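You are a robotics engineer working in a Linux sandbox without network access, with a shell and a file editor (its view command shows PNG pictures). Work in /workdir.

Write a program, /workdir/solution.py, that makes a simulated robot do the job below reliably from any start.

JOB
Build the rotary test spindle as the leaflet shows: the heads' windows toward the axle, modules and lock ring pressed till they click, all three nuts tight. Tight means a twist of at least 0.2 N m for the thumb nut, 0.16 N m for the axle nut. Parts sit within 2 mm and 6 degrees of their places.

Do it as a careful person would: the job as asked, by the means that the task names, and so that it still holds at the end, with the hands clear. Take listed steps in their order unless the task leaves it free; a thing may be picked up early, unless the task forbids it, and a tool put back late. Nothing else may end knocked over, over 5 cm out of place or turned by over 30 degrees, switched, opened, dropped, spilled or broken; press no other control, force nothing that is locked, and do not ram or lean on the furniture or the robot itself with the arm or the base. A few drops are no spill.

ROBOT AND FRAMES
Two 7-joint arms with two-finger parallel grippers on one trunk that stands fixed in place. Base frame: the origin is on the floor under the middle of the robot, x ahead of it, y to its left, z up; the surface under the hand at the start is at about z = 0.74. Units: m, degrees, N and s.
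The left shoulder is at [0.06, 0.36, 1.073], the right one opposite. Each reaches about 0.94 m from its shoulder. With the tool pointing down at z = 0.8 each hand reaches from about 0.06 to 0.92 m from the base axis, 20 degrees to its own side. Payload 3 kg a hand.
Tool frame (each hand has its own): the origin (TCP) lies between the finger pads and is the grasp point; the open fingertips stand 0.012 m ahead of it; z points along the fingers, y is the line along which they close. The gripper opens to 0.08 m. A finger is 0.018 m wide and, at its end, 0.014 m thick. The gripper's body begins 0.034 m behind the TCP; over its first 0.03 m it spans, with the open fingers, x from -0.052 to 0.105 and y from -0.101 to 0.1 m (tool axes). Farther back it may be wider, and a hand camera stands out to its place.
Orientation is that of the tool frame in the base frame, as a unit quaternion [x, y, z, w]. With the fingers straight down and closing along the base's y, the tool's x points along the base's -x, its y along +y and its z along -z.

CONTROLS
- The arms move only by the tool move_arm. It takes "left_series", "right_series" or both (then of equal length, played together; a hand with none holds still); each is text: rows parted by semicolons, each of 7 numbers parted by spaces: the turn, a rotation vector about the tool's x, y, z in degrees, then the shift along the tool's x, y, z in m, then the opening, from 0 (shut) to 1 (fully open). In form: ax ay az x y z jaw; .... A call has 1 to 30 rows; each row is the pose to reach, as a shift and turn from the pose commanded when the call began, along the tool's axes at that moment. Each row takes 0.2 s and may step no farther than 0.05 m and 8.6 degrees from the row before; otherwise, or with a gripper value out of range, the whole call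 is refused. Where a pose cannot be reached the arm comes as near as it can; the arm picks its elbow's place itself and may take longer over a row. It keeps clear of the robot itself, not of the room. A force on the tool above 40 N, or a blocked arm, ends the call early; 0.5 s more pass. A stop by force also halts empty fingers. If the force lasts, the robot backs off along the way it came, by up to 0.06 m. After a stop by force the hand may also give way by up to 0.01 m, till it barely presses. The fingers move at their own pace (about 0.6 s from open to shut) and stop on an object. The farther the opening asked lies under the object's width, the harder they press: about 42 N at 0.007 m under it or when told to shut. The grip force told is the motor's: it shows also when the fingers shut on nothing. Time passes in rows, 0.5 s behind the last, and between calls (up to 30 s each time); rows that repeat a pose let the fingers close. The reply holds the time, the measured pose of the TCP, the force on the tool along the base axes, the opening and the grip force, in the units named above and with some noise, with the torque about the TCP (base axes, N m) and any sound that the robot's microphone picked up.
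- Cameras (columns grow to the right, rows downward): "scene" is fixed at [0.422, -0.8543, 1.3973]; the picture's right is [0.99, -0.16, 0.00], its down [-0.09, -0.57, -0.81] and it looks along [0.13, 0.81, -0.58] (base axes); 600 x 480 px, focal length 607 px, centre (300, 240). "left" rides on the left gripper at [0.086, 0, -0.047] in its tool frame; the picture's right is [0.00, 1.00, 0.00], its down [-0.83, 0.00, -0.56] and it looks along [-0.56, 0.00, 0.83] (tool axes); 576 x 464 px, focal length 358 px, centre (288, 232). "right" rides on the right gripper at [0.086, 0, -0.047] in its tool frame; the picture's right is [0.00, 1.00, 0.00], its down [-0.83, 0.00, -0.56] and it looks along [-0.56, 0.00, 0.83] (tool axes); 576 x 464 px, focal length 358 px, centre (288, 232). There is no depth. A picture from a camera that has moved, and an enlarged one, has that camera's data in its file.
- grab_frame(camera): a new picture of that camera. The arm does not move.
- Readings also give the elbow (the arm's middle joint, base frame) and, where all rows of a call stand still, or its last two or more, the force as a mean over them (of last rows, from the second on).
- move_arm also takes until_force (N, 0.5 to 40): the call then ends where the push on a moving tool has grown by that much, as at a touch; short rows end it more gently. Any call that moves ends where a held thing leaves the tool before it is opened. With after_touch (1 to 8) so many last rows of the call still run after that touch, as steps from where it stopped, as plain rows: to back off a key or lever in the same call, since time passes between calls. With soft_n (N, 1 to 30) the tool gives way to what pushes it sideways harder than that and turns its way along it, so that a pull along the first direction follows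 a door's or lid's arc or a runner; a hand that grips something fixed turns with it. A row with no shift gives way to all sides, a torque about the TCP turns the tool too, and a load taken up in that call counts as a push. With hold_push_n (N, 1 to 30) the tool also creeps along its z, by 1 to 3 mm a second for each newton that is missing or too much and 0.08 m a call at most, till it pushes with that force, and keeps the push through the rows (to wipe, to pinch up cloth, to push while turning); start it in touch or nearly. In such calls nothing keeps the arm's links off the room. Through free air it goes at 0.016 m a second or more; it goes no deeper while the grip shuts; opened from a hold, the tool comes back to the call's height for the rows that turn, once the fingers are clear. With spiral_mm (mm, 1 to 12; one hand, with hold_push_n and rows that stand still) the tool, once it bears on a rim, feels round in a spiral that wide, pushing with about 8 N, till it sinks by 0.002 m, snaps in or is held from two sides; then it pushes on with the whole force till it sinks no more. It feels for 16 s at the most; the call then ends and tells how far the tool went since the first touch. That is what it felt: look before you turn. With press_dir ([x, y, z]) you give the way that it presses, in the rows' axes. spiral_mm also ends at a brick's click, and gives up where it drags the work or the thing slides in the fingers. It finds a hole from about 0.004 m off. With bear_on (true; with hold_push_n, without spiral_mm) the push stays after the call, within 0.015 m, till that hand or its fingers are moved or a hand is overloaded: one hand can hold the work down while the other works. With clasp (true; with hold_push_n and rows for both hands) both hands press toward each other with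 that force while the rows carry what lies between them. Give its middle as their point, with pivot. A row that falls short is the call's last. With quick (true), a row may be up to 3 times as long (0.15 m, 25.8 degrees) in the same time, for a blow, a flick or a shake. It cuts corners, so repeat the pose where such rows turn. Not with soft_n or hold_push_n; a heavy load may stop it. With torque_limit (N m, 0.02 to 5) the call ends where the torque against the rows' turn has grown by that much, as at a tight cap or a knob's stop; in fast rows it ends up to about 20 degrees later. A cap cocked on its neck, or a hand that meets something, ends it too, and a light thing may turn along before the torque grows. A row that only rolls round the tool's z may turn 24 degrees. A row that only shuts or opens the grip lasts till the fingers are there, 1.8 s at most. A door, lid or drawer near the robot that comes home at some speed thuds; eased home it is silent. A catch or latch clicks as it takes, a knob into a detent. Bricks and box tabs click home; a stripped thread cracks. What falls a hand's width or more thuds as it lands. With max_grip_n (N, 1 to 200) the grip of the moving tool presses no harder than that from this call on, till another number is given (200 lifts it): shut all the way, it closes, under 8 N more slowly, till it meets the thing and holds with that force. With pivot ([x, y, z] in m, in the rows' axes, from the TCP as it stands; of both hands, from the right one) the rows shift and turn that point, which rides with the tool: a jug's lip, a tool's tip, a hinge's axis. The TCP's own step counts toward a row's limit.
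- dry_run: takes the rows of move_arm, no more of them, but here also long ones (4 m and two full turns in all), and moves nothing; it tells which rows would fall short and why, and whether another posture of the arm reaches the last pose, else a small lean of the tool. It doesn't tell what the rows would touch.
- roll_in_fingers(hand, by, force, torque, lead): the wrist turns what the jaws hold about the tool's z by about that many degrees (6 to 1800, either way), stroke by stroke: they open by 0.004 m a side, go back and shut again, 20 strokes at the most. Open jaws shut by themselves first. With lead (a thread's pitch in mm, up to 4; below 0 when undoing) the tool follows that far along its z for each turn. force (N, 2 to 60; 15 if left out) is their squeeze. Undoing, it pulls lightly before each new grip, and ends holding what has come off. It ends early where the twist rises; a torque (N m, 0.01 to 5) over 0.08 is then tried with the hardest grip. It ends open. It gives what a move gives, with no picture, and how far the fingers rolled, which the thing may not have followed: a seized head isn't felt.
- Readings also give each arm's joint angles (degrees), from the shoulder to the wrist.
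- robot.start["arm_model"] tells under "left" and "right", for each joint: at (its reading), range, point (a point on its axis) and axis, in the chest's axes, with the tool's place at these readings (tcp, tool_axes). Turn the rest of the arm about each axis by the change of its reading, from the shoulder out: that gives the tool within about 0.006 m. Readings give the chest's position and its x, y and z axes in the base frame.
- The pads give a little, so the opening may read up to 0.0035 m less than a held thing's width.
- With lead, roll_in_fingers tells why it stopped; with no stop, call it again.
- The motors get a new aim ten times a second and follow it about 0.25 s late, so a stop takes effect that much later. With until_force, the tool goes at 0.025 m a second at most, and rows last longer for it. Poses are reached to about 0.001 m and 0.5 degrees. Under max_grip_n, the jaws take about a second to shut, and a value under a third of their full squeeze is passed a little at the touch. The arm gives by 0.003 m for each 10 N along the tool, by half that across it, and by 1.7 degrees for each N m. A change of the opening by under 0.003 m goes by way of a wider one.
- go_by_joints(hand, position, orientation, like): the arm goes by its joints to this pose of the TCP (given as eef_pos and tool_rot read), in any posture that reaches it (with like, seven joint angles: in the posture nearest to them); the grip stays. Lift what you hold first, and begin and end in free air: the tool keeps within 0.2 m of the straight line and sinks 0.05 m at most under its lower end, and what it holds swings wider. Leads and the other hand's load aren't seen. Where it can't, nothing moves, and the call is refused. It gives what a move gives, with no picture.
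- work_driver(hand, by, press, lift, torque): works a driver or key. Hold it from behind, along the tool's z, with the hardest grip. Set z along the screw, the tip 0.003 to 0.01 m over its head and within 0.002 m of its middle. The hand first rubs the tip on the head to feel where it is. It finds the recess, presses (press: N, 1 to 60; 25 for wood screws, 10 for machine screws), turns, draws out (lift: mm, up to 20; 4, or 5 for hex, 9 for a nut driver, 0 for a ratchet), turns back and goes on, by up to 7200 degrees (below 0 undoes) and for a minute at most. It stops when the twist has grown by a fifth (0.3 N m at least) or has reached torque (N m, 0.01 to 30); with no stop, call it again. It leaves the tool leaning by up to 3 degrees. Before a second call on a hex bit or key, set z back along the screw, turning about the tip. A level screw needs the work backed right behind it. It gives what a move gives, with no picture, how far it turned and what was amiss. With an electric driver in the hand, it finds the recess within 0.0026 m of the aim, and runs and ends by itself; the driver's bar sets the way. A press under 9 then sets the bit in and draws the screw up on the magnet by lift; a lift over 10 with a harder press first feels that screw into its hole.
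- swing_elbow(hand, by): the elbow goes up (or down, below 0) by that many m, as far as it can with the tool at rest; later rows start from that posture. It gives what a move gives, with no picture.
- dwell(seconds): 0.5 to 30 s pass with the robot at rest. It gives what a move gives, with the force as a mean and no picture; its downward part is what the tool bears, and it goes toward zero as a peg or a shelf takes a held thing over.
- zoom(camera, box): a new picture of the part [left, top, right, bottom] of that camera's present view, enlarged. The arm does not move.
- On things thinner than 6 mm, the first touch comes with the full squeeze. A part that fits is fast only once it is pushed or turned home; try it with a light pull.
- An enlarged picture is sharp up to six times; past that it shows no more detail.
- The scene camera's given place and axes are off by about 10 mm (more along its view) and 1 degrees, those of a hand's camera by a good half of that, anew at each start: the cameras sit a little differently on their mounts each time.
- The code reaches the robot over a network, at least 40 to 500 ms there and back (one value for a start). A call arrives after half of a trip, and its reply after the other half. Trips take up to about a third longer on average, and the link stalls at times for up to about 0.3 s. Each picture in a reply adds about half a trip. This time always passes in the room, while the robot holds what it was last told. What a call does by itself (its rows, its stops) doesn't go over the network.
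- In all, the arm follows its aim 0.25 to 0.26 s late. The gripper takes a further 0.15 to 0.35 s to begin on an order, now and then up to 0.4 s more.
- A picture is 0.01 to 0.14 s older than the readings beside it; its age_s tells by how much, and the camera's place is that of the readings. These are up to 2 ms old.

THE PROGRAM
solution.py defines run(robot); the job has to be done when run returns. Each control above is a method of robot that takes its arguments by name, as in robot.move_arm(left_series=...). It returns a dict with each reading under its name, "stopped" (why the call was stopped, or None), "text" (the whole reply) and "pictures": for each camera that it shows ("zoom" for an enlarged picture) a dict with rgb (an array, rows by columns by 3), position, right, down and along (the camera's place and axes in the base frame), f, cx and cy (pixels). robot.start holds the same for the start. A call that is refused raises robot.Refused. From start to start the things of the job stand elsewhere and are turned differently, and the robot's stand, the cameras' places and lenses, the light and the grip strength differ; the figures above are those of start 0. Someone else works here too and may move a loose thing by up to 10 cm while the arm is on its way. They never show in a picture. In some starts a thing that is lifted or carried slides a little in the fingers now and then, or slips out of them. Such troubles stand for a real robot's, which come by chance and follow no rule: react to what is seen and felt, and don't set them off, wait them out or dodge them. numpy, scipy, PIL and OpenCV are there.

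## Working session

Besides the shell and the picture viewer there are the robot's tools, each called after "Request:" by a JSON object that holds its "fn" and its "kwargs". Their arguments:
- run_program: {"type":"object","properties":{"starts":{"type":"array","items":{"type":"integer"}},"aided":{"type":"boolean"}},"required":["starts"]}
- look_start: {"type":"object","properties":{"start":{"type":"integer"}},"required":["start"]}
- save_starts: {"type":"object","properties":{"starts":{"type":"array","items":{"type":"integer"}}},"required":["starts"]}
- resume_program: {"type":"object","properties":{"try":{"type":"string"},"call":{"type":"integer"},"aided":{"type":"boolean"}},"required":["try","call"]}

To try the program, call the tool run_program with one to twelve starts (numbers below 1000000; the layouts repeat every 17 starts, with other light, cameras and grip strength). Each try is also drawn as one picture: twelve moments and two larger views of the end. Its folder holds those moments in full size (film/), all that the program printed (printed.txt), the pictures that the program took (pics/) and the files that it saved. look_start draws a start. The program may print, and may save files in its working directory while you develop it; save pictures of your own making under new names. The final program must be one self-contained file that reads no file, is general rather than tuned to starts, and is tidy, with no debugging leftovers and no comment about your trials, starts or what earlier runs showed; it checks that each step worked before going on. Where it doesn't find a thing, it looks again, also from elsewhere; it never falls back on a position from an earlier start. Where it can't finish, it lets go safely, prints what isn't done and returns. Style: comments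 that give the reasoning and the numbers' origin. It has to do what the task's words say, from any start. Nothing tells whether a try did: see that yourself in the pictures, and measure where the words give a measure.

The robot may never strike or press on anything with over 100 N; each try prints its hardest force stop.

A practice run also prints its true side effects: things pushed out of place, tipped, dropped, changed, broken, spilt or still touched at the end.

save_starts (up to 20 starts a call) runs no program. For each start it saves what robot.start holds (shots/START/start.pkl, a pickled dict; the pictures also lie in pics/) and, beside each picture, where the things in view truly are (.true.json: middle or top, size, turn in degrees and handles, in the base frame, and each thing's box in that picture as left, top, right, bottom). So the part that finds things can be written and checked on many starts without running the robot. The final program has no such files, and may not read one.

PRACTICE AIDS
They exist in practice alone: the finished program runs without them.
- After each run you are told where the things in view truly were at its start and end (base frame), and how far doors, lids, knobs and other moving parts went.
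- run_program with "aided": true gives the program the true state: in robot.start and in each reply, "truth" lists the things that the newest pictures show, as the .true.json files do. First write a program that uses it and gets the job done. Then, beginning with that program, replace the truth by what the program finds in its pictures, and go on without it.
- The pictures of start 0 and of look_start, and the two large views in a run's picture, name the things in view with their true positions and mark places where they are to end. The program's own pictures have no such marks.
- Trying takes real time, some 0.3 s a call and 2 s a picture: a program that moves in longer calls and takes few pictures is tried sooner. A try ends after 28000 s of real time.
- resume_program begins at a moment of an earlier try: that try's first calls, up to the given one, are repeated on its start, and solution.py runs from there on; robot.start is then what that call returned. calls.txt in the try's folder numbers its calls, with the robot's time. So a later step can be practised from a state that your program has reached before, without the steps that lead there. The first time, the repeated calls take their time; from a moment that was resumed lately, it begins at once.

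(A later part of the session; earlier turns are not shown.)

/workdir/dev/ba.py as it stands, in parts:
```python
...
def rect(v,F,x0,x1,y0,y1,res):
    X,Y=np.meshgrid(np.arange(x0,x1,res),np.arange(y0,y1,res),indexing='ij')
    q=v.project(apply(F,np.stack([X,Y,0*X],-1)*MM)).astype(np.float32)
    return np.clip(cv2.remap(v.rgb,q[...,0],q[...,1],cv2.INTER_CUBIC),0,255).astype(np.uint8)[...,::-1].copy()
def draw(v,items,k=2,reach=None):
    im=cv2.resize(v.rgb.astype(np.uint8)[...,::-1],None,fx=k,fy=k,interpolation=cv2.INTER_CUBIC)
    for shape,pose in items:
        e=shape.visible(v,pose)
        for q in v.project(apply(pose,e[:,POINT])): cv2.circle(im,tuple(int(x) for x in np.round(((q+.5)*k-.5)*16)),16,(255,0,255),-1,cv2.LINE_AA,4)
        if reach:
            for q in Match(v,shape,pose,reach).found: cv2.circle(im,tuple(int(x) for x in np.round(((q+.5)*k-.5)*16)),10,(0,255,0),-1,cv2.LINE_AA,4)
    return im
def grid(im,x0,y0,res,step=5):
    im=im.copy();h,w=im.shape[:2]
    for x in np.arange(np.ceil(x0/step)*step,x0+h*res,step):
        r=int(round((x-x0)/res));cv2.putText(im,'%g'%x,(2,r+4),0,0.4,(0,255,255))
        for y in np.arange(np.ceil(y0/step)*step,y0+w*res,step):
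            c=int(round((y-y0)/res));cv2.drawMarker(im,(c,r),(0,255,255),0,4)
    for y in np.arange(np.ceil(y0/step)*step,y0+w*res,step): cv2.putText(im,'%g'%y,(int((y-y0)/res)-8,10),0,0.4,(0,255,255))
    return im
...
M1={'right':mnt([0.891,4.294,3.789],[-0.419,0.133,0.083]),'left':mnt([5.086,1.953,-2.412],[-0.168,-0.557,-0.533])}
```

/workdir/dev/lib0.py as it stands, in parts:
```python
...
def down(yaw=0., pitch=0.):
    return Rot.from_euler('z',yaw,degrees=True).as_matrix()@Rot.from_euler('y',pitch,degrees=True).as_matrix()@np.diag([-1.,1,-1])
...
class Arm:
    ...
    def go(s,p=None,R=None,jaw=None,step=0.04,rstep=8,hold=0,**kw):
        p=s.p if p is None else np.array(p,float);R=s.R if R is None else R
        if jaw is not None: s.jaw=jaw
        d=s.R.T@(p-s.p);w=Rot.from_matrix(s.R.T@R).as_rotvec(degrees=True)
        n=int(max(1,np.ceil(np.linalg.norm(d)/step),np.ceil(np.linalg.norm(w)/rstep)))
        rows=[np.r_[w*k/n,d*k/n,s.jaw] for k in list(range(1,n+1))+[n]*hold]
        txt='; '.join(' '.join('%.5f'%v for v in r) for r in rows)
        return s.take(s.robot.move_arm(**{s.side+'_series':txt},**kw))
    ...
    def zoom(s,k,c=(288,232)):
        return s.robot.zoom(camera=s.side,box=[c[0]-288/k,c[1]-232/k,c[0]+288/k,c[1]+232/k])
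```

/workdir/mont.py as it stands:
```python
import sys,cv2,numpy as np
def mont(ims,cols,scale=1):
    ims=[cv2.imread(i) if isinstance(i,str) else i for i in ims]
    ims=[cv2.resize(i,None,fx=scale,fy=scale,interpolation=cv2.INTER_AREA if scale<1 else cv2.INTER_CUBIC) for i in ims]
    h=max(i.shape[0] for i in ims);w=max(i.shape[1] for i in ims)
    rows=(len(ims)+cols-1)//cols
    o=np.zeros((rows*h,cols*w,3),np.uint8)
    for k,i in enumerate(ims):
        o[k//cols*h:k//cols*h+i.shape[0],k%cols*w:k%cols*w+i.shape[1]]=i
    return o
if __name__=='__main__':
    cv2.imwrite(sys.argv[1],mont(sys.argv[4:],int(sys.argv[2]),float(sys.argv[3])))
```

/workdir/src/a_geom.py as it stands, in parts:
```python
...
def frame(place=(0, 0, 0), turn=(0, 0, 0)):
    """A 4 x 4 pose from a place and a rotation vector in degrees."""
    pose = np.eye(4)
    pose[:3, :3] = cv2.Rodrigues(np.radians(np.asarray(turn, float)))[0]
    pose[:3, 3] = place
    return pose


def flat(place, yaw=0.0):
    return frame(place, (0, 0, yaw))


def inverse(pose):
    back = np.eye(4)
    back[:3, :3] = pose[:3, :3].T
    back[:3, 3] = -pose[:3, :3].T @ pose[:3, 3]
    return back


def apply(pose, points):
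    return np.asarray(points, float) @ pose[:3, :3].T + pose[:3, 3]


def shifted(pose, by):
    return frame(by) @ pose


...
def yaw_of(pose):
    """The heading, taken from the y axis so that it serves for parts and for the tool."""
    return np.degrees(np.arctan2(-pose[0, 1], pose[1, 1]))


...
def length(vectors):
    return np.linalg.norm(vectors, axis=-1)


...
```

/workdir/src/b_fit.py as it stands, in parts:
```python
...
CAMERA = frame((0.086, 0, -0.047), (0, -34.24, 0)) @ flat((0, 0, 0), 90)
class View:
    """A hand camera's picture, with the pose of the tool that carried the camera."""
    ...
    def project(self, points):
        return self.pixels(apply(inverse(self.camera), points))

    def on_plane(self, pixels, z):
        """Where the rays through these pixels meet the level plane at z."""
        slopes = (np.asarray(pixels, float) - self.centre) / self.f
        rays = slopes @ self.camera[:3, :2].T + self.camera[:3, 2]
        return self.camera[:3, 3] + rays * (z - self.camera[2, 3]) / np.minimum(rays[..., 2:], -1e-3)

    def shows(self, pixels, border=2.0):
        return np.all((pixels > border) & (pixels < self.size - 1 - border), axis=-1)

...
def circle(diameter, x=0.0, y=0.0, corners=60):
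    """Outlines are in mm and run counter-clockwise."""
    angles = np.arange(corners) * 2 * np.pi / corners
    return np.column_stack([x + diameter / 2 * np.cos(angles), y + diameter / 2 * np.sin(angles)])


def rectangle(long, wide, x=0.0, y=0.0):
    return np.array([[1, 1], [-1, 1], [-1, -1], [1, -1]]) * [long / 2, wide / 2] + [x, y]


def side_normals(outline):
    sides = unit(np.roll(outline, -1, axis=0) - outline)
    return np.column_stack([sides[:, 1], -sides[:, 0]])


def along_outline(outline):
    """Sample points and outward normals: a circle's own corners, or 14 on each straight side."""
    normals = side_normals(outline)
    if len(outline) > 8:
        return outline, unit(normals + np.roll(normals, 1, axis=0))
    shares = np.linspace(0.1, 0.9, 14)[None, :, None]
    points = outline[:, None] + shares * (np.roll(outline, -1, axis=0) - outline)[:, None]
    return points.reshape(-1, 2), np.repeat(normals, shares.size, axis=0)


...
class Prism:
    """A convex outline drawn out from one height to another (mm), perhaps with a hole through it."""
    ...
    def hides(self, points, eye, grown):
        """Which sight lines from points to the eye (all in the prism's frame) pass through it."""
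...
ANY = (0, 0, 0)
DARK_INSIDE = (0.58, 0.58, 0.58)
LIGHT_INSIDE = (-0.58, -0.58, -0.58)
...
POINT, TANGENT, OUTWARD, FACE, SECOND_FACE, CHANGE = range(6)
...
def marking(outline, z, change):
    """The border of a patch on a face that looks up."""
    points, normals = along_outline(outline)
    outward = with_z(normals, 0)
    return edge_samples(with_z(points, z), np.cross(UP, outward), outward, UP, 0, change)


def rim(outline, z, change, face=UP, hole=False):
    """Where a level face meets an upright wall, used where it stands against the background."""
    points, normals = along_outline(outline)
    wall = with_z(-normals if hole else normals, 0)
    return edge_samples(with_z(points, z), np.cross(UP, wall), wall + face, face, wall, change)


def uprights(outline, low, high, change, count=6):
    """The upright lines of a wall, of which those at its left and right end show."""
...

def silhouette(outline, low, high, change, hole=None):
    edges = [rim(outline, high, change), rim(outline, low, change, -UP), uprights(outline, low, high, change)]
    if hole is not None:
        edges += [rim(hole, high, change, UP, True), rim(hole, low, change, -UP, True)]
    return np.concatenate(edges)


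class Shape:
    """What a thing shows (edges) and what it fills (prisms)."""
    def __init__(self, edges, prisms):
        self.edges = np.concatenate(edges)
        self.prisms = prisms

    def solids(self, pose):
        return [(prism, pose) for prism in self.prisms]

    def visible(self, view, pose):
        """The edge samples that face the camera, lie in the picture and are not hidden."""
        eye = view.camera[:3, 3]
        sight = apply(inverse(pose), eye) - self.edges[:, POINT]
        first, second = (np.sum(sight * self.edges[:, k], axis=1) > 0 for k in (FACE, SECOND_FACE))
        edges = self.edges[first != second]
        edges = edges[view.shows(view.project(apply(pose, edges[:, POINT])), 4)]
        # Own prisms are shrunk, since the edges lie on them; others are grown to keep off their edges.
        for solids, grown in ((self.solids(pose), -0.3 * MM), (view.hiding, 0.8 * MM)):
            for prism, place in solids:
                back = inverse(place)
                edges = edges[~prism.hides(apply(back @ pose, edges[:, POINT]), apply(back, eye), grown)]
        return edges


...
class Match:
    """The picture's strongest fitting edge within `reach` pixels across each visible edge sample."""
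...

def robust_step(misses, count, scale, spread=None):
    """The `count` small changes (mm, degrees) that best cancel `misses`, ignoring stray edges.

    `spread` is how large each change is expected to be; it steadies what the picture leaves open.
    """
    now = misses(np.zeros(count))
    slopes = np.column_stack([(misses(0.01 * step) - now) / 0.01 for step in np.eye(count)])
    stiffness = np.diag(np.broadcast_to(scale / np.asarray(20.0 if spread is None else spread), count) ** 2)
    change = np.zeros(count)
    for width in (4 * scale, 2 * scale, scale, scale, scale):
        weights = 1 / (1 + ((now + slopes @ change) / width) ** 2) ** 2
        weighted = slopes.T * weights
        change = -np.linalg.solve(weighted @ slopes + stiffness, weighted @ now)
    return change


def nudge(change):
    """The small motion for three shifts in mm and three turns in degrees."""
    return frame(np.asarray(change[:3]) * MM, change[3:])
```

```bash
cd /workdir; cat > dev/t5.py <<'E'
exec(open('/workdir/dev/ba.py').read())
D=pickle.load(open('runs/005_start1/D.pkl','rb'))
V={}
for d in D: V.setdefault(d['tag'],[]).append(View(d,M1[d['side']]))
def old(n,side):
    d=json.load(open(f'runs/003_start1/pics/{n:03d}_zoom.json'));d['rgb']=cv2.imread(f'runs/003_start1/pics/{n:03d}_zoom.png')[...,::-1];return View(d,M1[side])
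def top(v,p,yaw,h,w,res,step=5): return grid(rect(v,flat(p,yaw-90),-h,h,-w,w,res),-h,-w,res,step)
if __name__=='__main__':
    a=np.hstack([top(V['bracket'][1],[0.463,0.154,0.751],172,16,36,0.08),top(old(33,'left'),[0.458,0.223,0.75],29,8,12,0.04,2)])
    d=pickle.load(open('shots/7/start.pkl','rb'));v=View(d['pictures']['scene'],CAMERA)
    b=grid(rect(v,frame(d['right_eef_pos'])@np.array([[0,1,0,0],[0,0,-1,0],[-1,0,0,0],[0,0,0,1.]]),-130,30,-130,70,0.4),-130,-130,0.4,20)
    cv2.imwrite('v/a.jpg',np.hstack([a,b]))
E
python3 dev/t5.py
cat dev/lib0.py - dev/wrap.py > solution.py <<'E'
def run(robot):
    L=Arm(robot,'left');A=Arm(robot,'right');D=[]
    def shot(a,k=1,c=(288,232),tag=''):
        r=a.zoom(k,c) if k>1 else robot.grab_frame(camera=a.side)
        p=list(r['pictures'].values())[0];D.append(dict(p,side=a.side,p=a.p,R=a.R,tag=tag,w=a.w,other=(L.p,L.R)))
    A.go([0.55,-0.28,0.95],down(90,-55))
    L.go([0.55,0.15,0.88],down(0));shot(A,2.5,tag='hand')
    L.go([0.55,0.15,0.88],down(90),jaw=0.3);shot(A,2.5,tag='hand')
    shot(A,6,(288,205),tag='hand')
    L.go([0.55,0.15,0.88],down(-90),jaw=1);shot(A,1,tag='hand')
    pickle.dump(D,open('D.pkl','wb'))
E
```

```text
(no output)
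```

View /workdir/v/a.jpg

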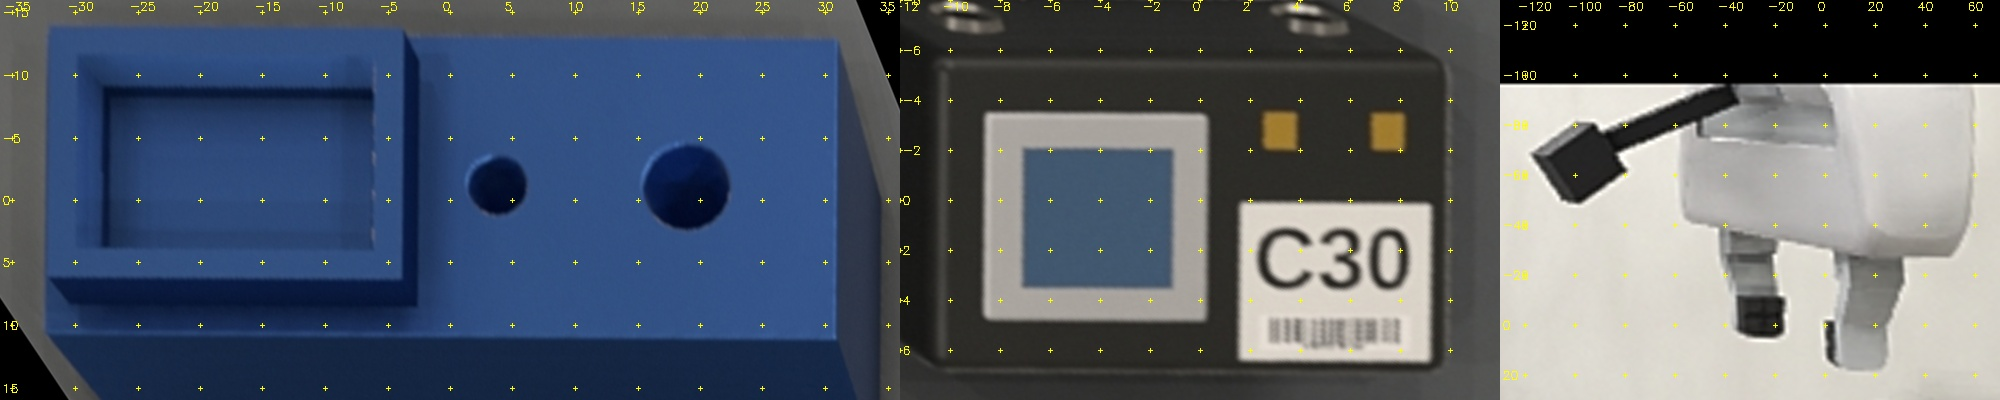

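Request:
{"fn": "run_program", "kwargs": {"starts": [1]}}

```text
start 1: the program ran to its end; ended at 11 s after 8 calls; force stops 0; side effects: none; picture: runs/007_start1/film.png
truly, at the start (base frame, m): head bracket middle [0.463, 0.154, 0.747], turned 172.0 degrees; read head middle [0.458, 0.223, 0.745], turned 29.0 degrees; ball bearing middle [0.657, -0.205, 0.748], turned 83.0 degrees; head bracket middle [0.807, 0.361, 0.747], turned 155.0 degrees; read head middle [0.766, 0.008, 0.745], turned 159.0 degrees; ball bearing middle [0.455, -0.013, 0.744], turned 72.0 degrees; bubble level middle [0.566, 0.18, 0.75], turned -171.0 degrees; bearing spacer middle [0.543, -0.107, 0.746], turned -78.0 degrees; spindle hub middle [0.456, 0.065, 0.757], turned 135.0 degrees; code disc middle [0.602, -0.366, 0.75], turned -114.0 degrees; thumb nut middle [0.59, 0.351, 0.751], turned 18.0 degrees; interface module middle [0.65, 0.242, 0.76], turned 16.0 degrees; thumb nut middle [0.752, 0.113, 0.747], turned -60.0 degrees; interface module middle [0.368, 0.111, 0.756], turned -159.0 degrees; lock ring middle [0.532, -0.273, 0.749], turned -155.0 degrees; axle nut middle [0.622, -0.272, 0.753], turned 138.0 degrees
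truly, at the end (base frame, m): head bracket middle [0.463, 0.154, 0.747], turned 172.0 degrees; read head middle [0.458, 0.223, 0.745], turned 29.0 degrees; ball bearing middle [0.657, -0.205, 0.748], turned 83.0 degrees; head bracket middle [0.807, 0.361, 0.747], turned 155.0 degrees; read head middle [0.766, 0.008, 0.745], turned 159.0 degrees; ball bearing middle [0.455, -0.013, 0.744], turned 72.0 degrees; bubble level middle [0.566, 0.18, 0.75], turned -171.0 degrees; bearing spacer middle [0.543, -0.107, 0.746], turned -78.0 degrees; spindle hub middle [0.456, 0.065, 0.757], turned 135.0 degrees; code disc middle [0.602, -0.366, 0.75], turned -114.0 degrees; thumb nut middle [0.59, 0.351, 0.751], turned 18.0 degrees; interface module middle [0.65, 0.242, 0.76], turned 16.0 degrees; thumb nut middle [0.752, 0.113, 0.747], turned -60.0 degrees; interface module middle [0.368, 0.111, 0.756], turned -159.0 degrees; lock ring middle [0.532, -0.273, 0.749], turned -155.0 degrees; axle nut middle [0.622, -0.272, 0.753], turned 138.0 degrees
```

```bash
cd /workdir; cat > dev/t6.py <<'E'
exec(open('/workdir/dev/ba.py').read())
D=pickle.load(open('runs/007_start1/D.pkl','rb'))
G=np.array([[0,1,0,0],[0,0,-1,0],[-1,0,0,0],[0,0,0,1.]])
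ims=[]
for d,(x0,x1,y0,y1,res,st) in zip(D,[(-130,30,-130,70,0.3,10),(-130,30,-120,120,0.3,10),(-45,15,-45,45,0.15,5)]):
    v=View(d,M1['right']);ims.append(grid(rect(v,frame(d['other'][0])@G,x0,x1,y0,y1,res),x0,y0,res,st))
h=max(i.shape[0] for i in ims)
cv2.imwrite('v/a.jpg',np.hstack([np.pad(i,((0,h-i.shape[0]),(0,0),(0,0))) for i in ims]))
E
python3 dev/t6.py
```

```text
(no output)
```

View /workdir/v/a.jpg

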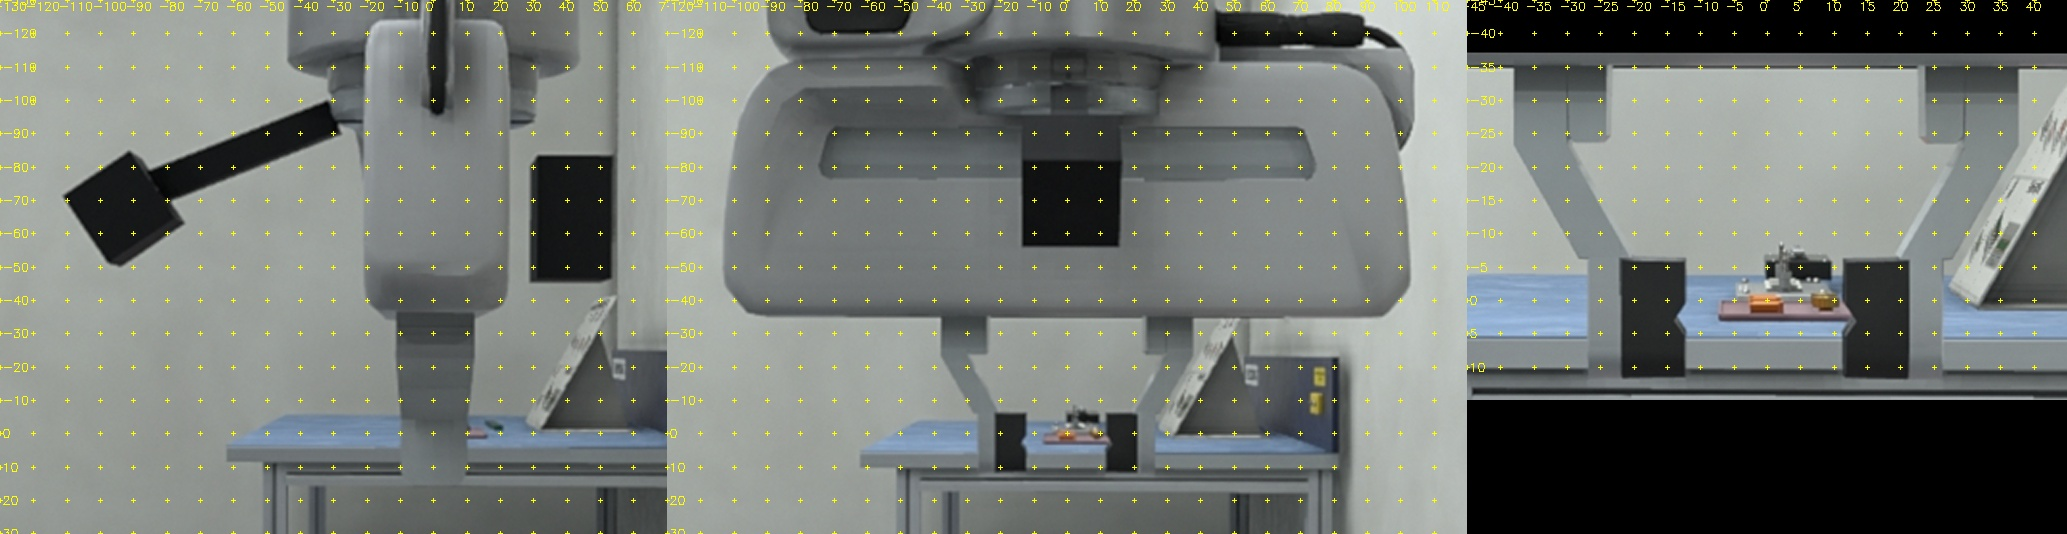

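```bash
cd /workdir; python3 - <<'E'
s=open('src/b_fit.py').read()
s=s.replace('''def silhouette(outline, low, high, change, hole=None):
    edges = [rim(outline, high, change), rim(outline, low, change, -UP), uprights(outline, low, high, change)]
    if hole is not None:
        edges += [rim(hole, high, change, UP, True), rim(hole, low, change, -UP, True)]
    return np.concatenate(edges)
''','''def silhouette(outline, low, high, change, hole=None, bevel=0.0):
    """All that may outline a prism. Of a bevelled rim the middle of the bevel is taken."""
    edges = [uprights(outline, low, high, change)]
    for z, face in ((high - bevel / 2, UP), (low + bevel / 2, -UP)):
        edges.append(rim(widened(outline, -bevel / 2), z, change, face))
        if hole is not None:
            edges.append(rim(widened(hole, bevel / 2), z, change, face, hole=True))
    return np.concatenate(edges)


def moved(edges, pose):
    edges = edges.copy()
    edges[:, :CHANGE] = edges[:, :CHANGE] @ pose[:3, :3].T
    edges[:, POINT] += pose[:3, 3]
    return edges
''')
s=s.replace('''def along_outline(outline):''','''def widened(outline, by):
    after = side_normals(outline)
    before = np.roll(after, 1, axis=0)
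    return outline + by * (before + after) / (1 + np.sum(before * after, axis=1))[:, None]


def along_outline(outline):''')
s=s.replace('''        for solids, grown in ((self.solids(pose), -0.3 * MM), (view.hiding, 0.8 * MM)):
            for prism, place in solids:
                back = inverse(place)
                edges = edges[~prism.hides(apply(back @ pose, edges[:, POINT]), apply(back, eye), grown)]
        return edges
''','''        # An outline with more of the same thing behind it doesn't show either.
        own_eye = apply(inverse(pose), eye)
        for prism in self.prisms:
            beyond = edges[:, SECOND_FACE].any(axis=1)[:, None] * (edges[:, POINT] - own_eye)
            edges = edges[~prism.hides(edges[:, POINT] + beyond, own_eye, -0.6 * MM)]
        for prism, place in view.hiding:
            back = inverse(place)
            edges = edges[~prism.hides(apply(back @ pose, edges[:, POINT]), apply(back, eye), 0.8 * MM)]
        return edges
''')
open('src/b_fit.py','w').write(s)
E
cat > dev/t7.py <<'E'
__name__='x'
exec(open('/workdir/dev/t5.py').read())
from scipy.spatial import cKDTree
BLUE=(0.7,0,-0.7);BRASS=(-0.5,-0.3,0.8);RED=(-0.8,0.4,0.4);GREEN=(0.5,-0.8,0.3)
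def solid(o,l,h,c,hole=None,b=0): return silhouette(o,l,h,c,hole,b),Prism(o,l,h,hole)
def mk(solids,marks): return Shape([s[0] for s in solids]+marks,[s[1] for s in solids])
def bracket(L=63,W=24,H=11,sx=19.7,sd=6.9,dx=4.6,dd=4.8,px=-17.3,pl=28.4,pw=20,ph=14):
    return mk([solid(rectangle(L,W),0,H,BLUE,b=0.3),solid(rectangle(pl,pw,px),H,ph,BLUE)],[marking(circle(sd,sx),H,DARK_INSIDE),marking(circle(dd,dx),H,DARK_INSIDE),marking(rectangle(pl,pw,px),ph,LIGHT_INSIDE)])
def head(L=20.5,W=12.5,H=10,wx=-3.8,wl=9,ww=8.3,il=6,iw=5.6,lx=5.8,ly=-2.6,ll=7.7,lw=6.3,h=10):
    return mk([solid(rectangle(L,W),0,H,DARK_INSIDE,b=0.4)],[marking(rectangle(wl,ww,wx),h,LIGHT_INSIDE),marking(rectangle(il,iw,wx),h,DARK_INSIDE),marking(rectangle(ll,lw,lx,ly),h,LIGHT_INSIDE)])
def bearing(a=22.6,b=15.2,h=8,c=25.6):
    return Shape([marking(circle(a),h,DARK_INSIDE),marking(circle(b),h,LIGHT_INSIDE),marking(circle(c),h-.4,LIGHT_INSIDE)],[Prism(circle(26),0,7.5)])
def level(D=22,H=12,a=17.8,h=12): return mk([solid(circle(D),0,H,DARK_INSIDE,b=0.6)],[marking(circle(a),h,LIGHT_INSIDE)])
def spacer(D=16,H=12): return mk([solid(circle(D),0,H,BRASS,b=0.5)],[])
def nut(D=25,H=13.5,l=3): return mk([solid(circle(D),l,H,BRASS,b=0.6)],[])
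def axlenut(D=30,H=18,l=6,a=6.8,h=17.6): return mk([solid(circle(D),l,H,DARK_INSIDE,b=0.6)],[marking(circle(a),h,DARK_INSIDE)])
def hub(D=48,f=3,d=34.4,H=34,a=21,b=33.6): return mk([solid(circle(D),0,f,LIGHT_INSIDE,b=0.4),solid(circle(d),f,H,ANY,b=0.4)],[marking(circle(a),H,DARK_INSIDE),marking(circle(b),H,LIGHT_INSIDE)])
def disc(D=108,t=1.5,d=48,H=12,a=36.8): return mk([solid(circle(d),t,H,DARK_INSIDE,circle(a),0.5)],[marking(circle(D),t,ANY)])
def ring(D=48,H=11,a=35): return mk([solid(circle(D),0,H,RED,circle(a),0.8)],[])
def module(L=32,W=12,H=32,a=3.6,h=32.3,ll=26,lw=11,lz=20):
    lab=marking(rectangle(ll,lw,0,lz),W/2,LIGHT_INSIDE)
    return mk([solid(rectangle(L,W),0,H,DARK_INSIDE,b=0.5)],[marking(circle(a),h,GREEN)]+[moved(lab,flat((0,0,0),y)@frame(turn=(90,0,0))) for y in (0,180)])
import inspect
jobs=[(bracket,[0.463,0.154,0.74],172,[(31,'left')]),(head,[0.458,0.223,0.74],29,[(33,'left')]),(bearing,[0.455,-0.013,0.74],0,[(15,'right')]),(level,[0.566,0.18,0.744],0,[(35,'left')]),(spacer,[0.543,-0.107,0.74],0,[(18,'right')]),(nut,[0.59,0.351,0.744],0,[(37,'left')]),(axlenut,[0.622,-0.272,0.744],0,[(27,'right')]),(hub,[0.456,0.065,0.74],0,[(20,'right')]),(disc,[0.602,-0.366,0.744],0,[(23,'right')]),(ring,[0.532,-0.273,0.744],0,[(25,'right')]),(module,[0.65,0.242,0.744],16,[(40,'left'),(45,'left'),(47,'left')])]
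ims=[]
for f,p,yaw,olds in jobs:
    vs=[old(*o) for o in olds]+(V[f.__name__] if f is not disc else V['hand'][:1])
    sig=inspect.signature(f).parameters;g=np.array([q.default for q in sig.values()],float);P=flat(p,yaw)
    for it,reach in enumerate((16,10,6,6,4,3)):
        S=f(*g);tree=cKDTree(S.edges[:,POINT]);M=[Match(v,S,P,reach) for v in vs];M=[m for m in M if len(m.points)];ID=[tree.query(m.points)[1] for m in M]
        def res(c):
            pts=f(*(g+c[3:]*(it>1))).edges[:,POINT];Pn=P@nudge([c[0],c[1],0,0,0,c[2]*(yaw!=0)])
            return np.concatenate([((m.view.project(apply(Pn,pts[i]))-m.found)*m.normals).sum(1) for m,i in zip(M,ID)])
        c=robust_step(res,3+len(g),reach/2.5);r=np.median(abs(res(c)));g=g+c[3:];P=P@nudge([c[0],c[1],0,0,0,c[2]])
    print(f.__name__,round(r,2),P[:3,3]*1e3,round(yaw_of(P),1),dict(zip(sig,g.round(2).tolist())))
    ims.append(draw(vs[2] if f is bracket else vs[0],[(f(*g),P)],1))
cv2.imwrite('v/a.jpg',mont(ims,4,0.8))
E
python3 dev/t7.py
```

```text
bracket 0.57 [463.256 153.316 740.   ] 171.5 {'L': 63.41, 'W': 24.33, 'H': 11.63, 'sx': 19.48, 'sd': 6.7, 'dx': 4.46, 'dd': 4.57, 'px': -16.24, 'pl': 23.63, 'pw': 19.73, 'ph': 13.76}
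head 0.27 [457.943 222.298 740.   ] 28.6 {'L': 20.58, 'W': 12.05, 'H': 10.31, 'wx': -3.96, 'wl': 8.88, 'ww': 8.29, 'il': 5.94, 'iw': 5.57, 'lx': 5.55, 'ly': -2.51, 'll': 7.61, 'lw': 6.32, 'h': 10.32}
bearing 0.52 [454.597 -12.932 740.   ] -0.0 {'a': 22.18, 'b': 14.84, 'h': 8.13, 'c': 26.03}
level 0.36 [565.884 179.433 744.   ] -0.0 {'D': 22.34, 'H': 11.94, 'a': 17.65, 'h': 12.01}
spacer 0.62 [ 542.596 -106.754  740.   ] -0.0 {'D': 16.09, 'H': 12.04}
nut 0.63 [589.585 350.895 744.   ] -0.0 {'D': 25.6, 'H': 13.65, 'l': 3.81}
axlenut 0.59 [ 621.029 -272.117  744.   ] -0.0 {'D': 30.12, 'H': 18.97, 'l': 7.06, 'a': 6.56, 'h': 18.57}
hub 0.83 [455.878  65.624 740.   ] -0.0 {'D': 48.17, 'f': 4.6, 'd': 34.87, 'H': 33.86, 'a': 20.9, 'b': 34.39}
disc 0.49 [ 602.435 -366.061  744.   ] -0.0 {'D': 108.34, 't': 1.03, 'd': 50.4, 'H': 11.15, 'a': 36.53}
ring 0.95 [ 531.87  -272.416  744.   ] -0.0 {'D': 48.34, 'H': 11.35, 'a': 34.99}
module 0.58 [649.623 241.212 744.   ] 15.9 {'L': 31.99, 'W': 12.4, 'H': 31.55, 'a': 3.92, 'h': 32.16, 'll': 24.06, 'lw': 11.22, 'lz': 20.76}
```

View /workdir/v/a.jpg

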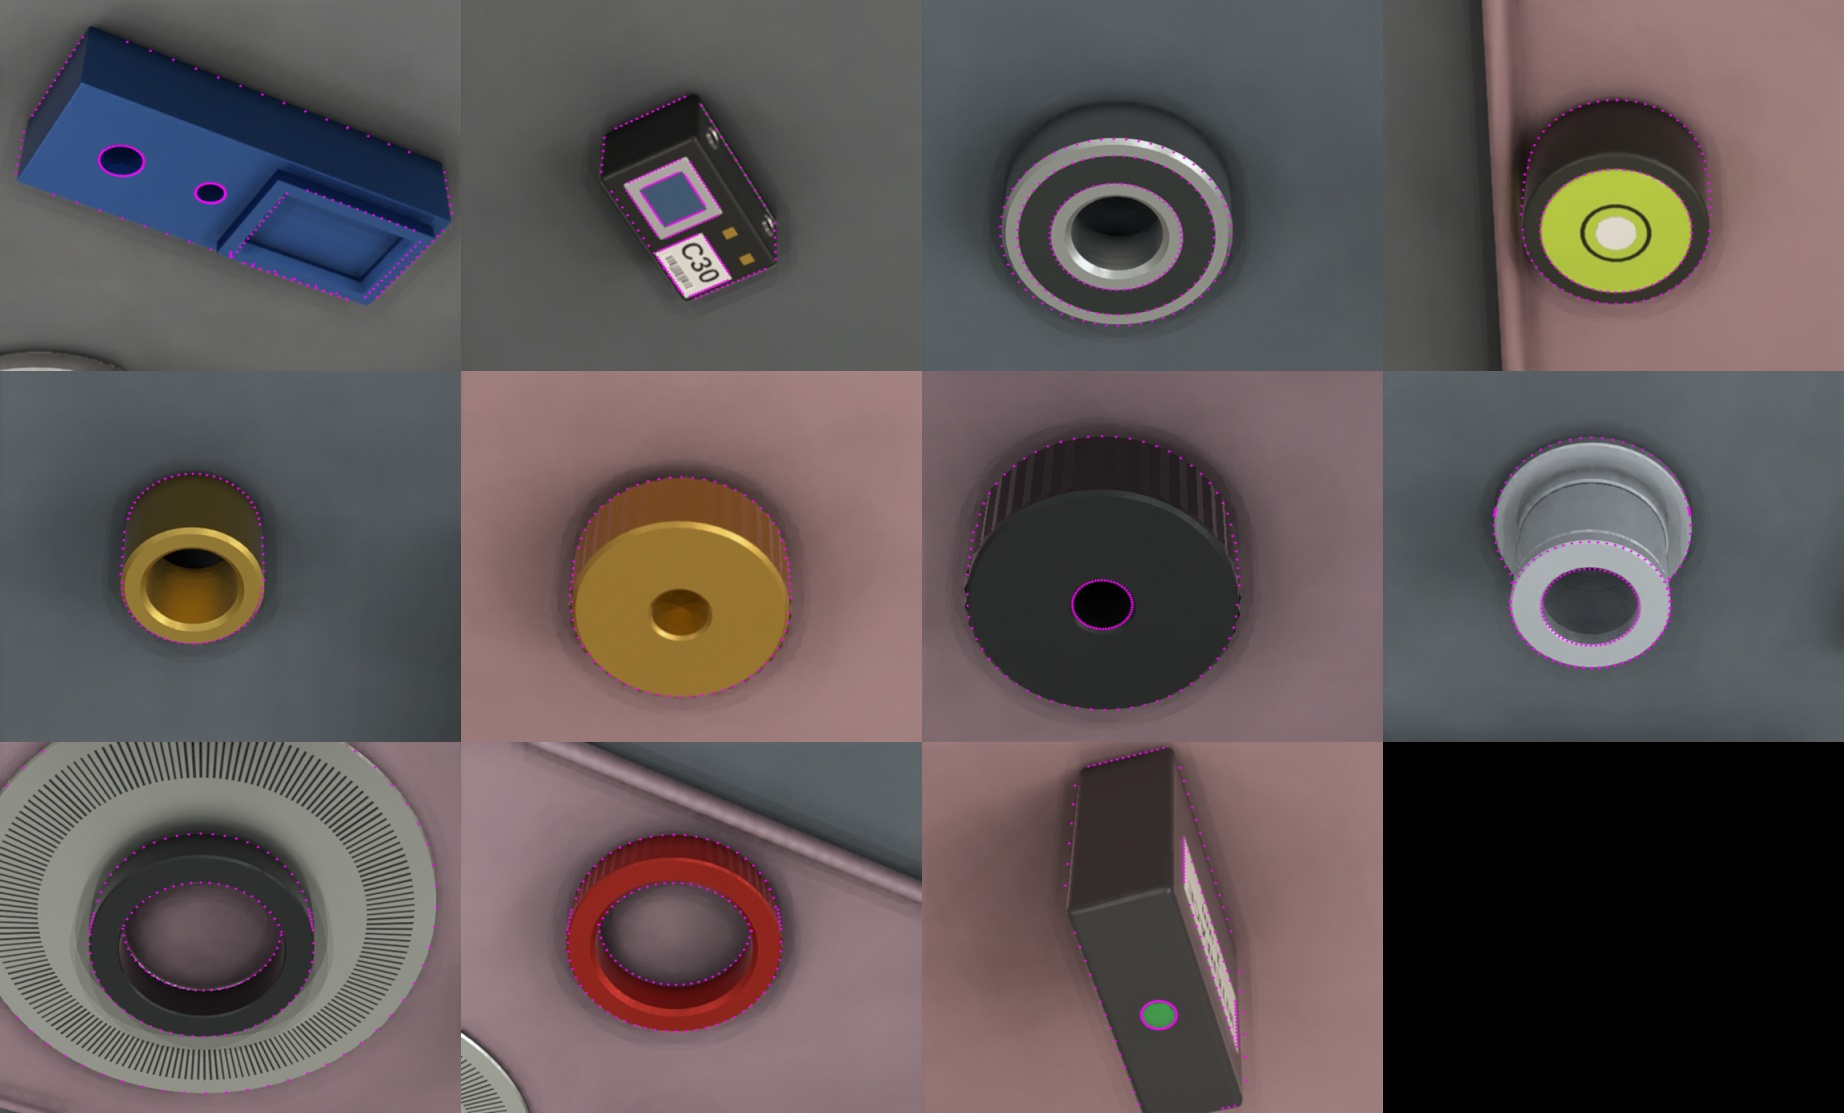

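```bash
cd /workdir; cat >> src/b_fit.py <<'E'


# Expected changes of a thing that lies flat: it shifts and turns on its support, nothing else.
SLIDING = (20, 20, 1e-4, 1e-4, 1e-4, 20)


def agreement(views, shape, pose, within=0.6 * MM):
    """The share of the edges that should show and do."""
    hits = expected = 0
    for view in views:
        tolerance = max(1.0, within * view.f / length(pose[:3, 3] - view.camera[:3, 3]))
        match = Match(view, shape, pose, 2 * tolerance)
        hits += np.sum(np.abs(match.misses(pose)) < tolerance)
        expected += match.expected
    return hits / max(expected, 25)


def fit(views, shape, pose, reaches=(4, 3, 2), spread=SLIDING, axes=None):
    """The pose near the given one at which the shape lies on the pictures' edges.

    The changes are counted along and about `axes`, by default the base's, through the thing.
    """
    axes = frame(pose[:3, 3]) if axes is None else axes
    fixed = inverse(axes) @ pose
    change = np.zeros(6)
    for reach in reaches:
        matches = [Match(view, shape, pose, reach) for view in views]

        def misses(trial):
            there = axes @ nudge(trial) @ fixed
            return np.concatenate([match.misses(there) for match in matches])

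        change = robust_step(misses, change, reach / 3, spread)
        pose = axes @ nudge(change) @ fixed
    return pose


class TopView:
    """A picture laid flat on the level plane through `middle`: rows run along x, columns along y."""

    def __init__(self, view, middle, radius, cell):
        self.view, self.cell, self.z = view, cell, middle[2]
        count = int(np.ceil(radius / cell))
        self.corner = np.asarray(middle[:2]) - count * cell
        self.points = self.place(np.moveaxis(np.indices((2 * count + 1,) * 2), 0, -1))
        pixels = view.project(self.points)
        self.seen = view.shows(pixels)
        # Where a cell spans several pixels they are averaged first.
        span = cell * view.f / length(middle - view.camera[:3, 3])
        picture = cv2.GaussianBlur(view.rgb, (0, 0), max(0.4 * span, 0.3))
        self.rgb = cv2.remap(picture, pixels.astype(np.float32), None, cv2.INTER_LINEAR,
                             borderMode=cv2.BORDER_REPLICATE)
        self.fields = {}

    def place(self, cells):
        level = self.corner + np.asarray(cells) * self.cell
        return np.concatenate([level, np.full(level.shape[:-1] + (1,), self.z)], axis=-1)

    def cells(self, points):
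        """Where points off the plane appear on it."""
        return (self.view.on_plane(self.view.project(points), self.z)[:, :2] - self.corner) / self.cell

    def directions(self, change):
        """The way that this colour change runs, as complex numbers of size 1 at clear edges.

        For a change of either sign the angle is doubled, which makes opposite ways the same.
        """
        if change not in self.fields:
            shade = cv2.GaussianBlur(self.rgb @ np.float32(change if any(change) else DARK_INSIDE), (0, 0), 0.7)
            along_x, along_y = np.gradient(shade)
            field = (along_x + 1j * along_y) * self.seen
            field /= np.sqrt(np.abs(field) ** 2 + 6.0 ** 2)
            self.fields[change] = field if any(change) else field ** 2
        return self.fields[change]


def sweep(view, shape, poses, radius, cell):
    """Slides each pose (all at about one place) up to `radius` over the plane; gives the best score and pose."""
    middle = apply(poses[0], shape.middle)
    top = TopView(view, middle, radius + 2 * shape.radius, cell)
    steps = int(radius / cell)
    best = (-1.0, poses[0])
    for pose in poses:
        edges = moved(shape.visible(view, pose, clipped=False), pose)
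        edges = edges[::max(1, len(edges) // 70)]
        if not len(edges):
            continue
        at, ahead, outside = (top.cells(edges[:, POINT] + step) @ [1, 1j]
                              for step in (0, 0.1 * MM * edges[:, TANGENT], 0.1 * MM * edges[:, OUTWARD]))
        normals = 1j * np.exp(1j * np.angle(ahead - at))
        normals *= np.where((np.conj(normals) * (outside - at)).real < 0, -1, 1)
        firsts = np.rint(np.column_stack([at.real, at.imag])).astype(int) - steps
        firsts = np.clip(firsts, 0, len(top.rgb) - 2 * steps - 1)
        total = np.zeros((2 * steps + 1,) * 2, np.complex64)
        for (row, column), normal, change in zip(firsts, normals, map(tuple, edges[:, CHANGE])):
            weight = np.complex64(np.conj(normal if any(change) else normal ** 2))
            total += weight * top.directions(change)[row:row + len(total), column:column + len(total)]
        peak = np.unravel_index(np.argmax(total.real), total.shape)
        score = total.real[peak] / max(len(edges), 25)
        if score > best[0]:
            best = (score, shifted(pose, np.r_[(np.array(peak) - steps) * cell, 0]))
    return best
E
python3 - <<'E'
s=open('src/b_fit.py').read()
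a=s.index('def robust_step');b=s.index('def nudge')
s=s[:a]+'''def robust_step(misses, start, scale, spread):
    """The small changes (mm, degrees) near `start` that best cancel `misses`, ignoring stray edges.

    `spread` is how large each change is expected to be; it steadies what the picture leaves open.
    """
    now = misses(start)
    slopes = np.column_stack([(misses(start + 0.01 * step) - now) / 0.01 for step in np.eye(len(start))])
    at_zero = now - slopes @ start
    stiffness = np.diag(np.broadcast_to(scale / np.asarray(spread, float), len(start)) ** 2)
    change = start
    for width in (4 * scale, 2 * scale, scale, scale, scale):
        weighted = slopes.T / (1 + ((at_zero + slopes @ change) / width) ** 2) ** 2
        change = -np.linalg.solve(weighted @ slopes + stiffness, weighted @ at_zero)
    return change


'''+s[b:]
s=s.replace('''        self.prisms = prisms

''','''        self.prisms = prisms
        points = self.edges[:, POINT]
        self.middle = (points.min(axis=0) + points.max(axis=0)) / 2
        self.radius = length(points - self.middle).max()

''')
s=s.replace("def visible(self, view, pose):","def visible(self, view, pose, clipped=True):")
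s=s.replace("        edges = edges[view.shows(view.project(apply(pose, edges[:, POINT])), 4)]\n","        if clipped:\n            edges = edges[view.shows(view.project(apply(pose, edges[:, POINT])), 4)]\n")
open('src/b_fit.py','w').write(s)
E
cat > dev/t8.py <<'E'
exec(open('/workdir/dev/ba.py').read())
def solid(o,l,h,c,hole=None,b=0): return silhouette(o,l,h,c,hole,b),Prism(o,l,h,hole)
sol=[solid(circle(28.8,-48,-66,30),0,2,DARK_INSIDE,circle(22.8,-48,-66,30))]+[solid(rectangle(18.8,38.8,50,y),0,7,DARK_INSIDE) for y in(66,-66)]
S=Shape([s[0] for s in sol]+[marking(rectangle(139.4,199.4),0,LIGHT_INSIDE)]*2,[s[1] for s in sol])
ims=[]
for s in range(17):
    d=pickle.load(open(f'shots/{s}/start.pkl','rb'));o=[];t=time.time()
    for side in('left','right'):
        v=View(d['pictures'][side],CAMERA);c=v.on_plane([288,170],0.756)
        sc,P=sweep(v,S,[flat(c,y) for y in range(0,360,4)],0.36,4*MM)
        P=fit([v],S,P,(8,5,3,2));o.append((round(float(sc),2),P[:2,3].round(3).tolist(),round(yaw_of(P))))
        if side=='right': ims.append(draw(v,[(S,P)],1))
    print(s,o,round(time.time()-t,1))
cv2.imwrite('v/a.jpg',mont(ims[1:],4,0.75))
E
python3 dev/t8.py
```

```text
0 [(0.62, [0.668, -0.02], 0), (0.78, [0.655, -0.023], 0)] 0.4
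1 [(0.71, [0.609, 0.039], 0), (0.49, [0.886, 0.048], -21)] 0.4
2 [(0.37, [0.675, 0.172], -90), (0.68, [0.664, -0.013], -1)] 0.5
3 [(0.42, [0.673, 0.229], -90), (0.74, [0.657, 0.029], 1)] 0.5
4 [(0.8, [0.656, -0.13], -1), (0.38, [0.655, -0.113], 0)] 0.5
5 [(0.44, [0.617, 0.228], -92), (0.82, [0.608, 0.034], 0)] 0.5
6 [(0.4, [0.872, -0.041], -85), (0.8, [0.608, -0.175], 0)] 0.5
7 [(0.69, [0.608, -0.012], 1), (0.75, [0.615, -0.026], 0)] 0.5
8 [(0.48, [0.887, 0.024], 91), (0.43, [0.608, -0.062], -1)] 0.5
9 [(0.8, [0.606, 0.034], 0), (0.47, [0.605, 0.031], 0)] 0.5
10 [(0.42, [0.921, 0.201], -84), (0.77, [0.665, 0.033], -1)] 0.5
11 [(0.39, [0.899, -0.055], -95), (0.64, [0.615, -0.117], 0)] 0.5
12 [(0.37, [0.699, 0.156], 16), (0.79, [0.668, -0.115], 0)] 0.5
13 [(0.46, [0.662, -0.13], -1), (0.83, [0.66, -0.126], 0)] 0.5
14 [(0.41, [0.616, 0.125], -89), (0.77, [0.613, -0.073], 0)] 0.5
15 [(0.44, [0.896, 0.02], -87), (0.84, [0.611, -0.127], 0)] 0.5
16 [(0.42, [0.634, 0.125], -92), (0.85, [0.614, -0.069], -1)] 0.5
```

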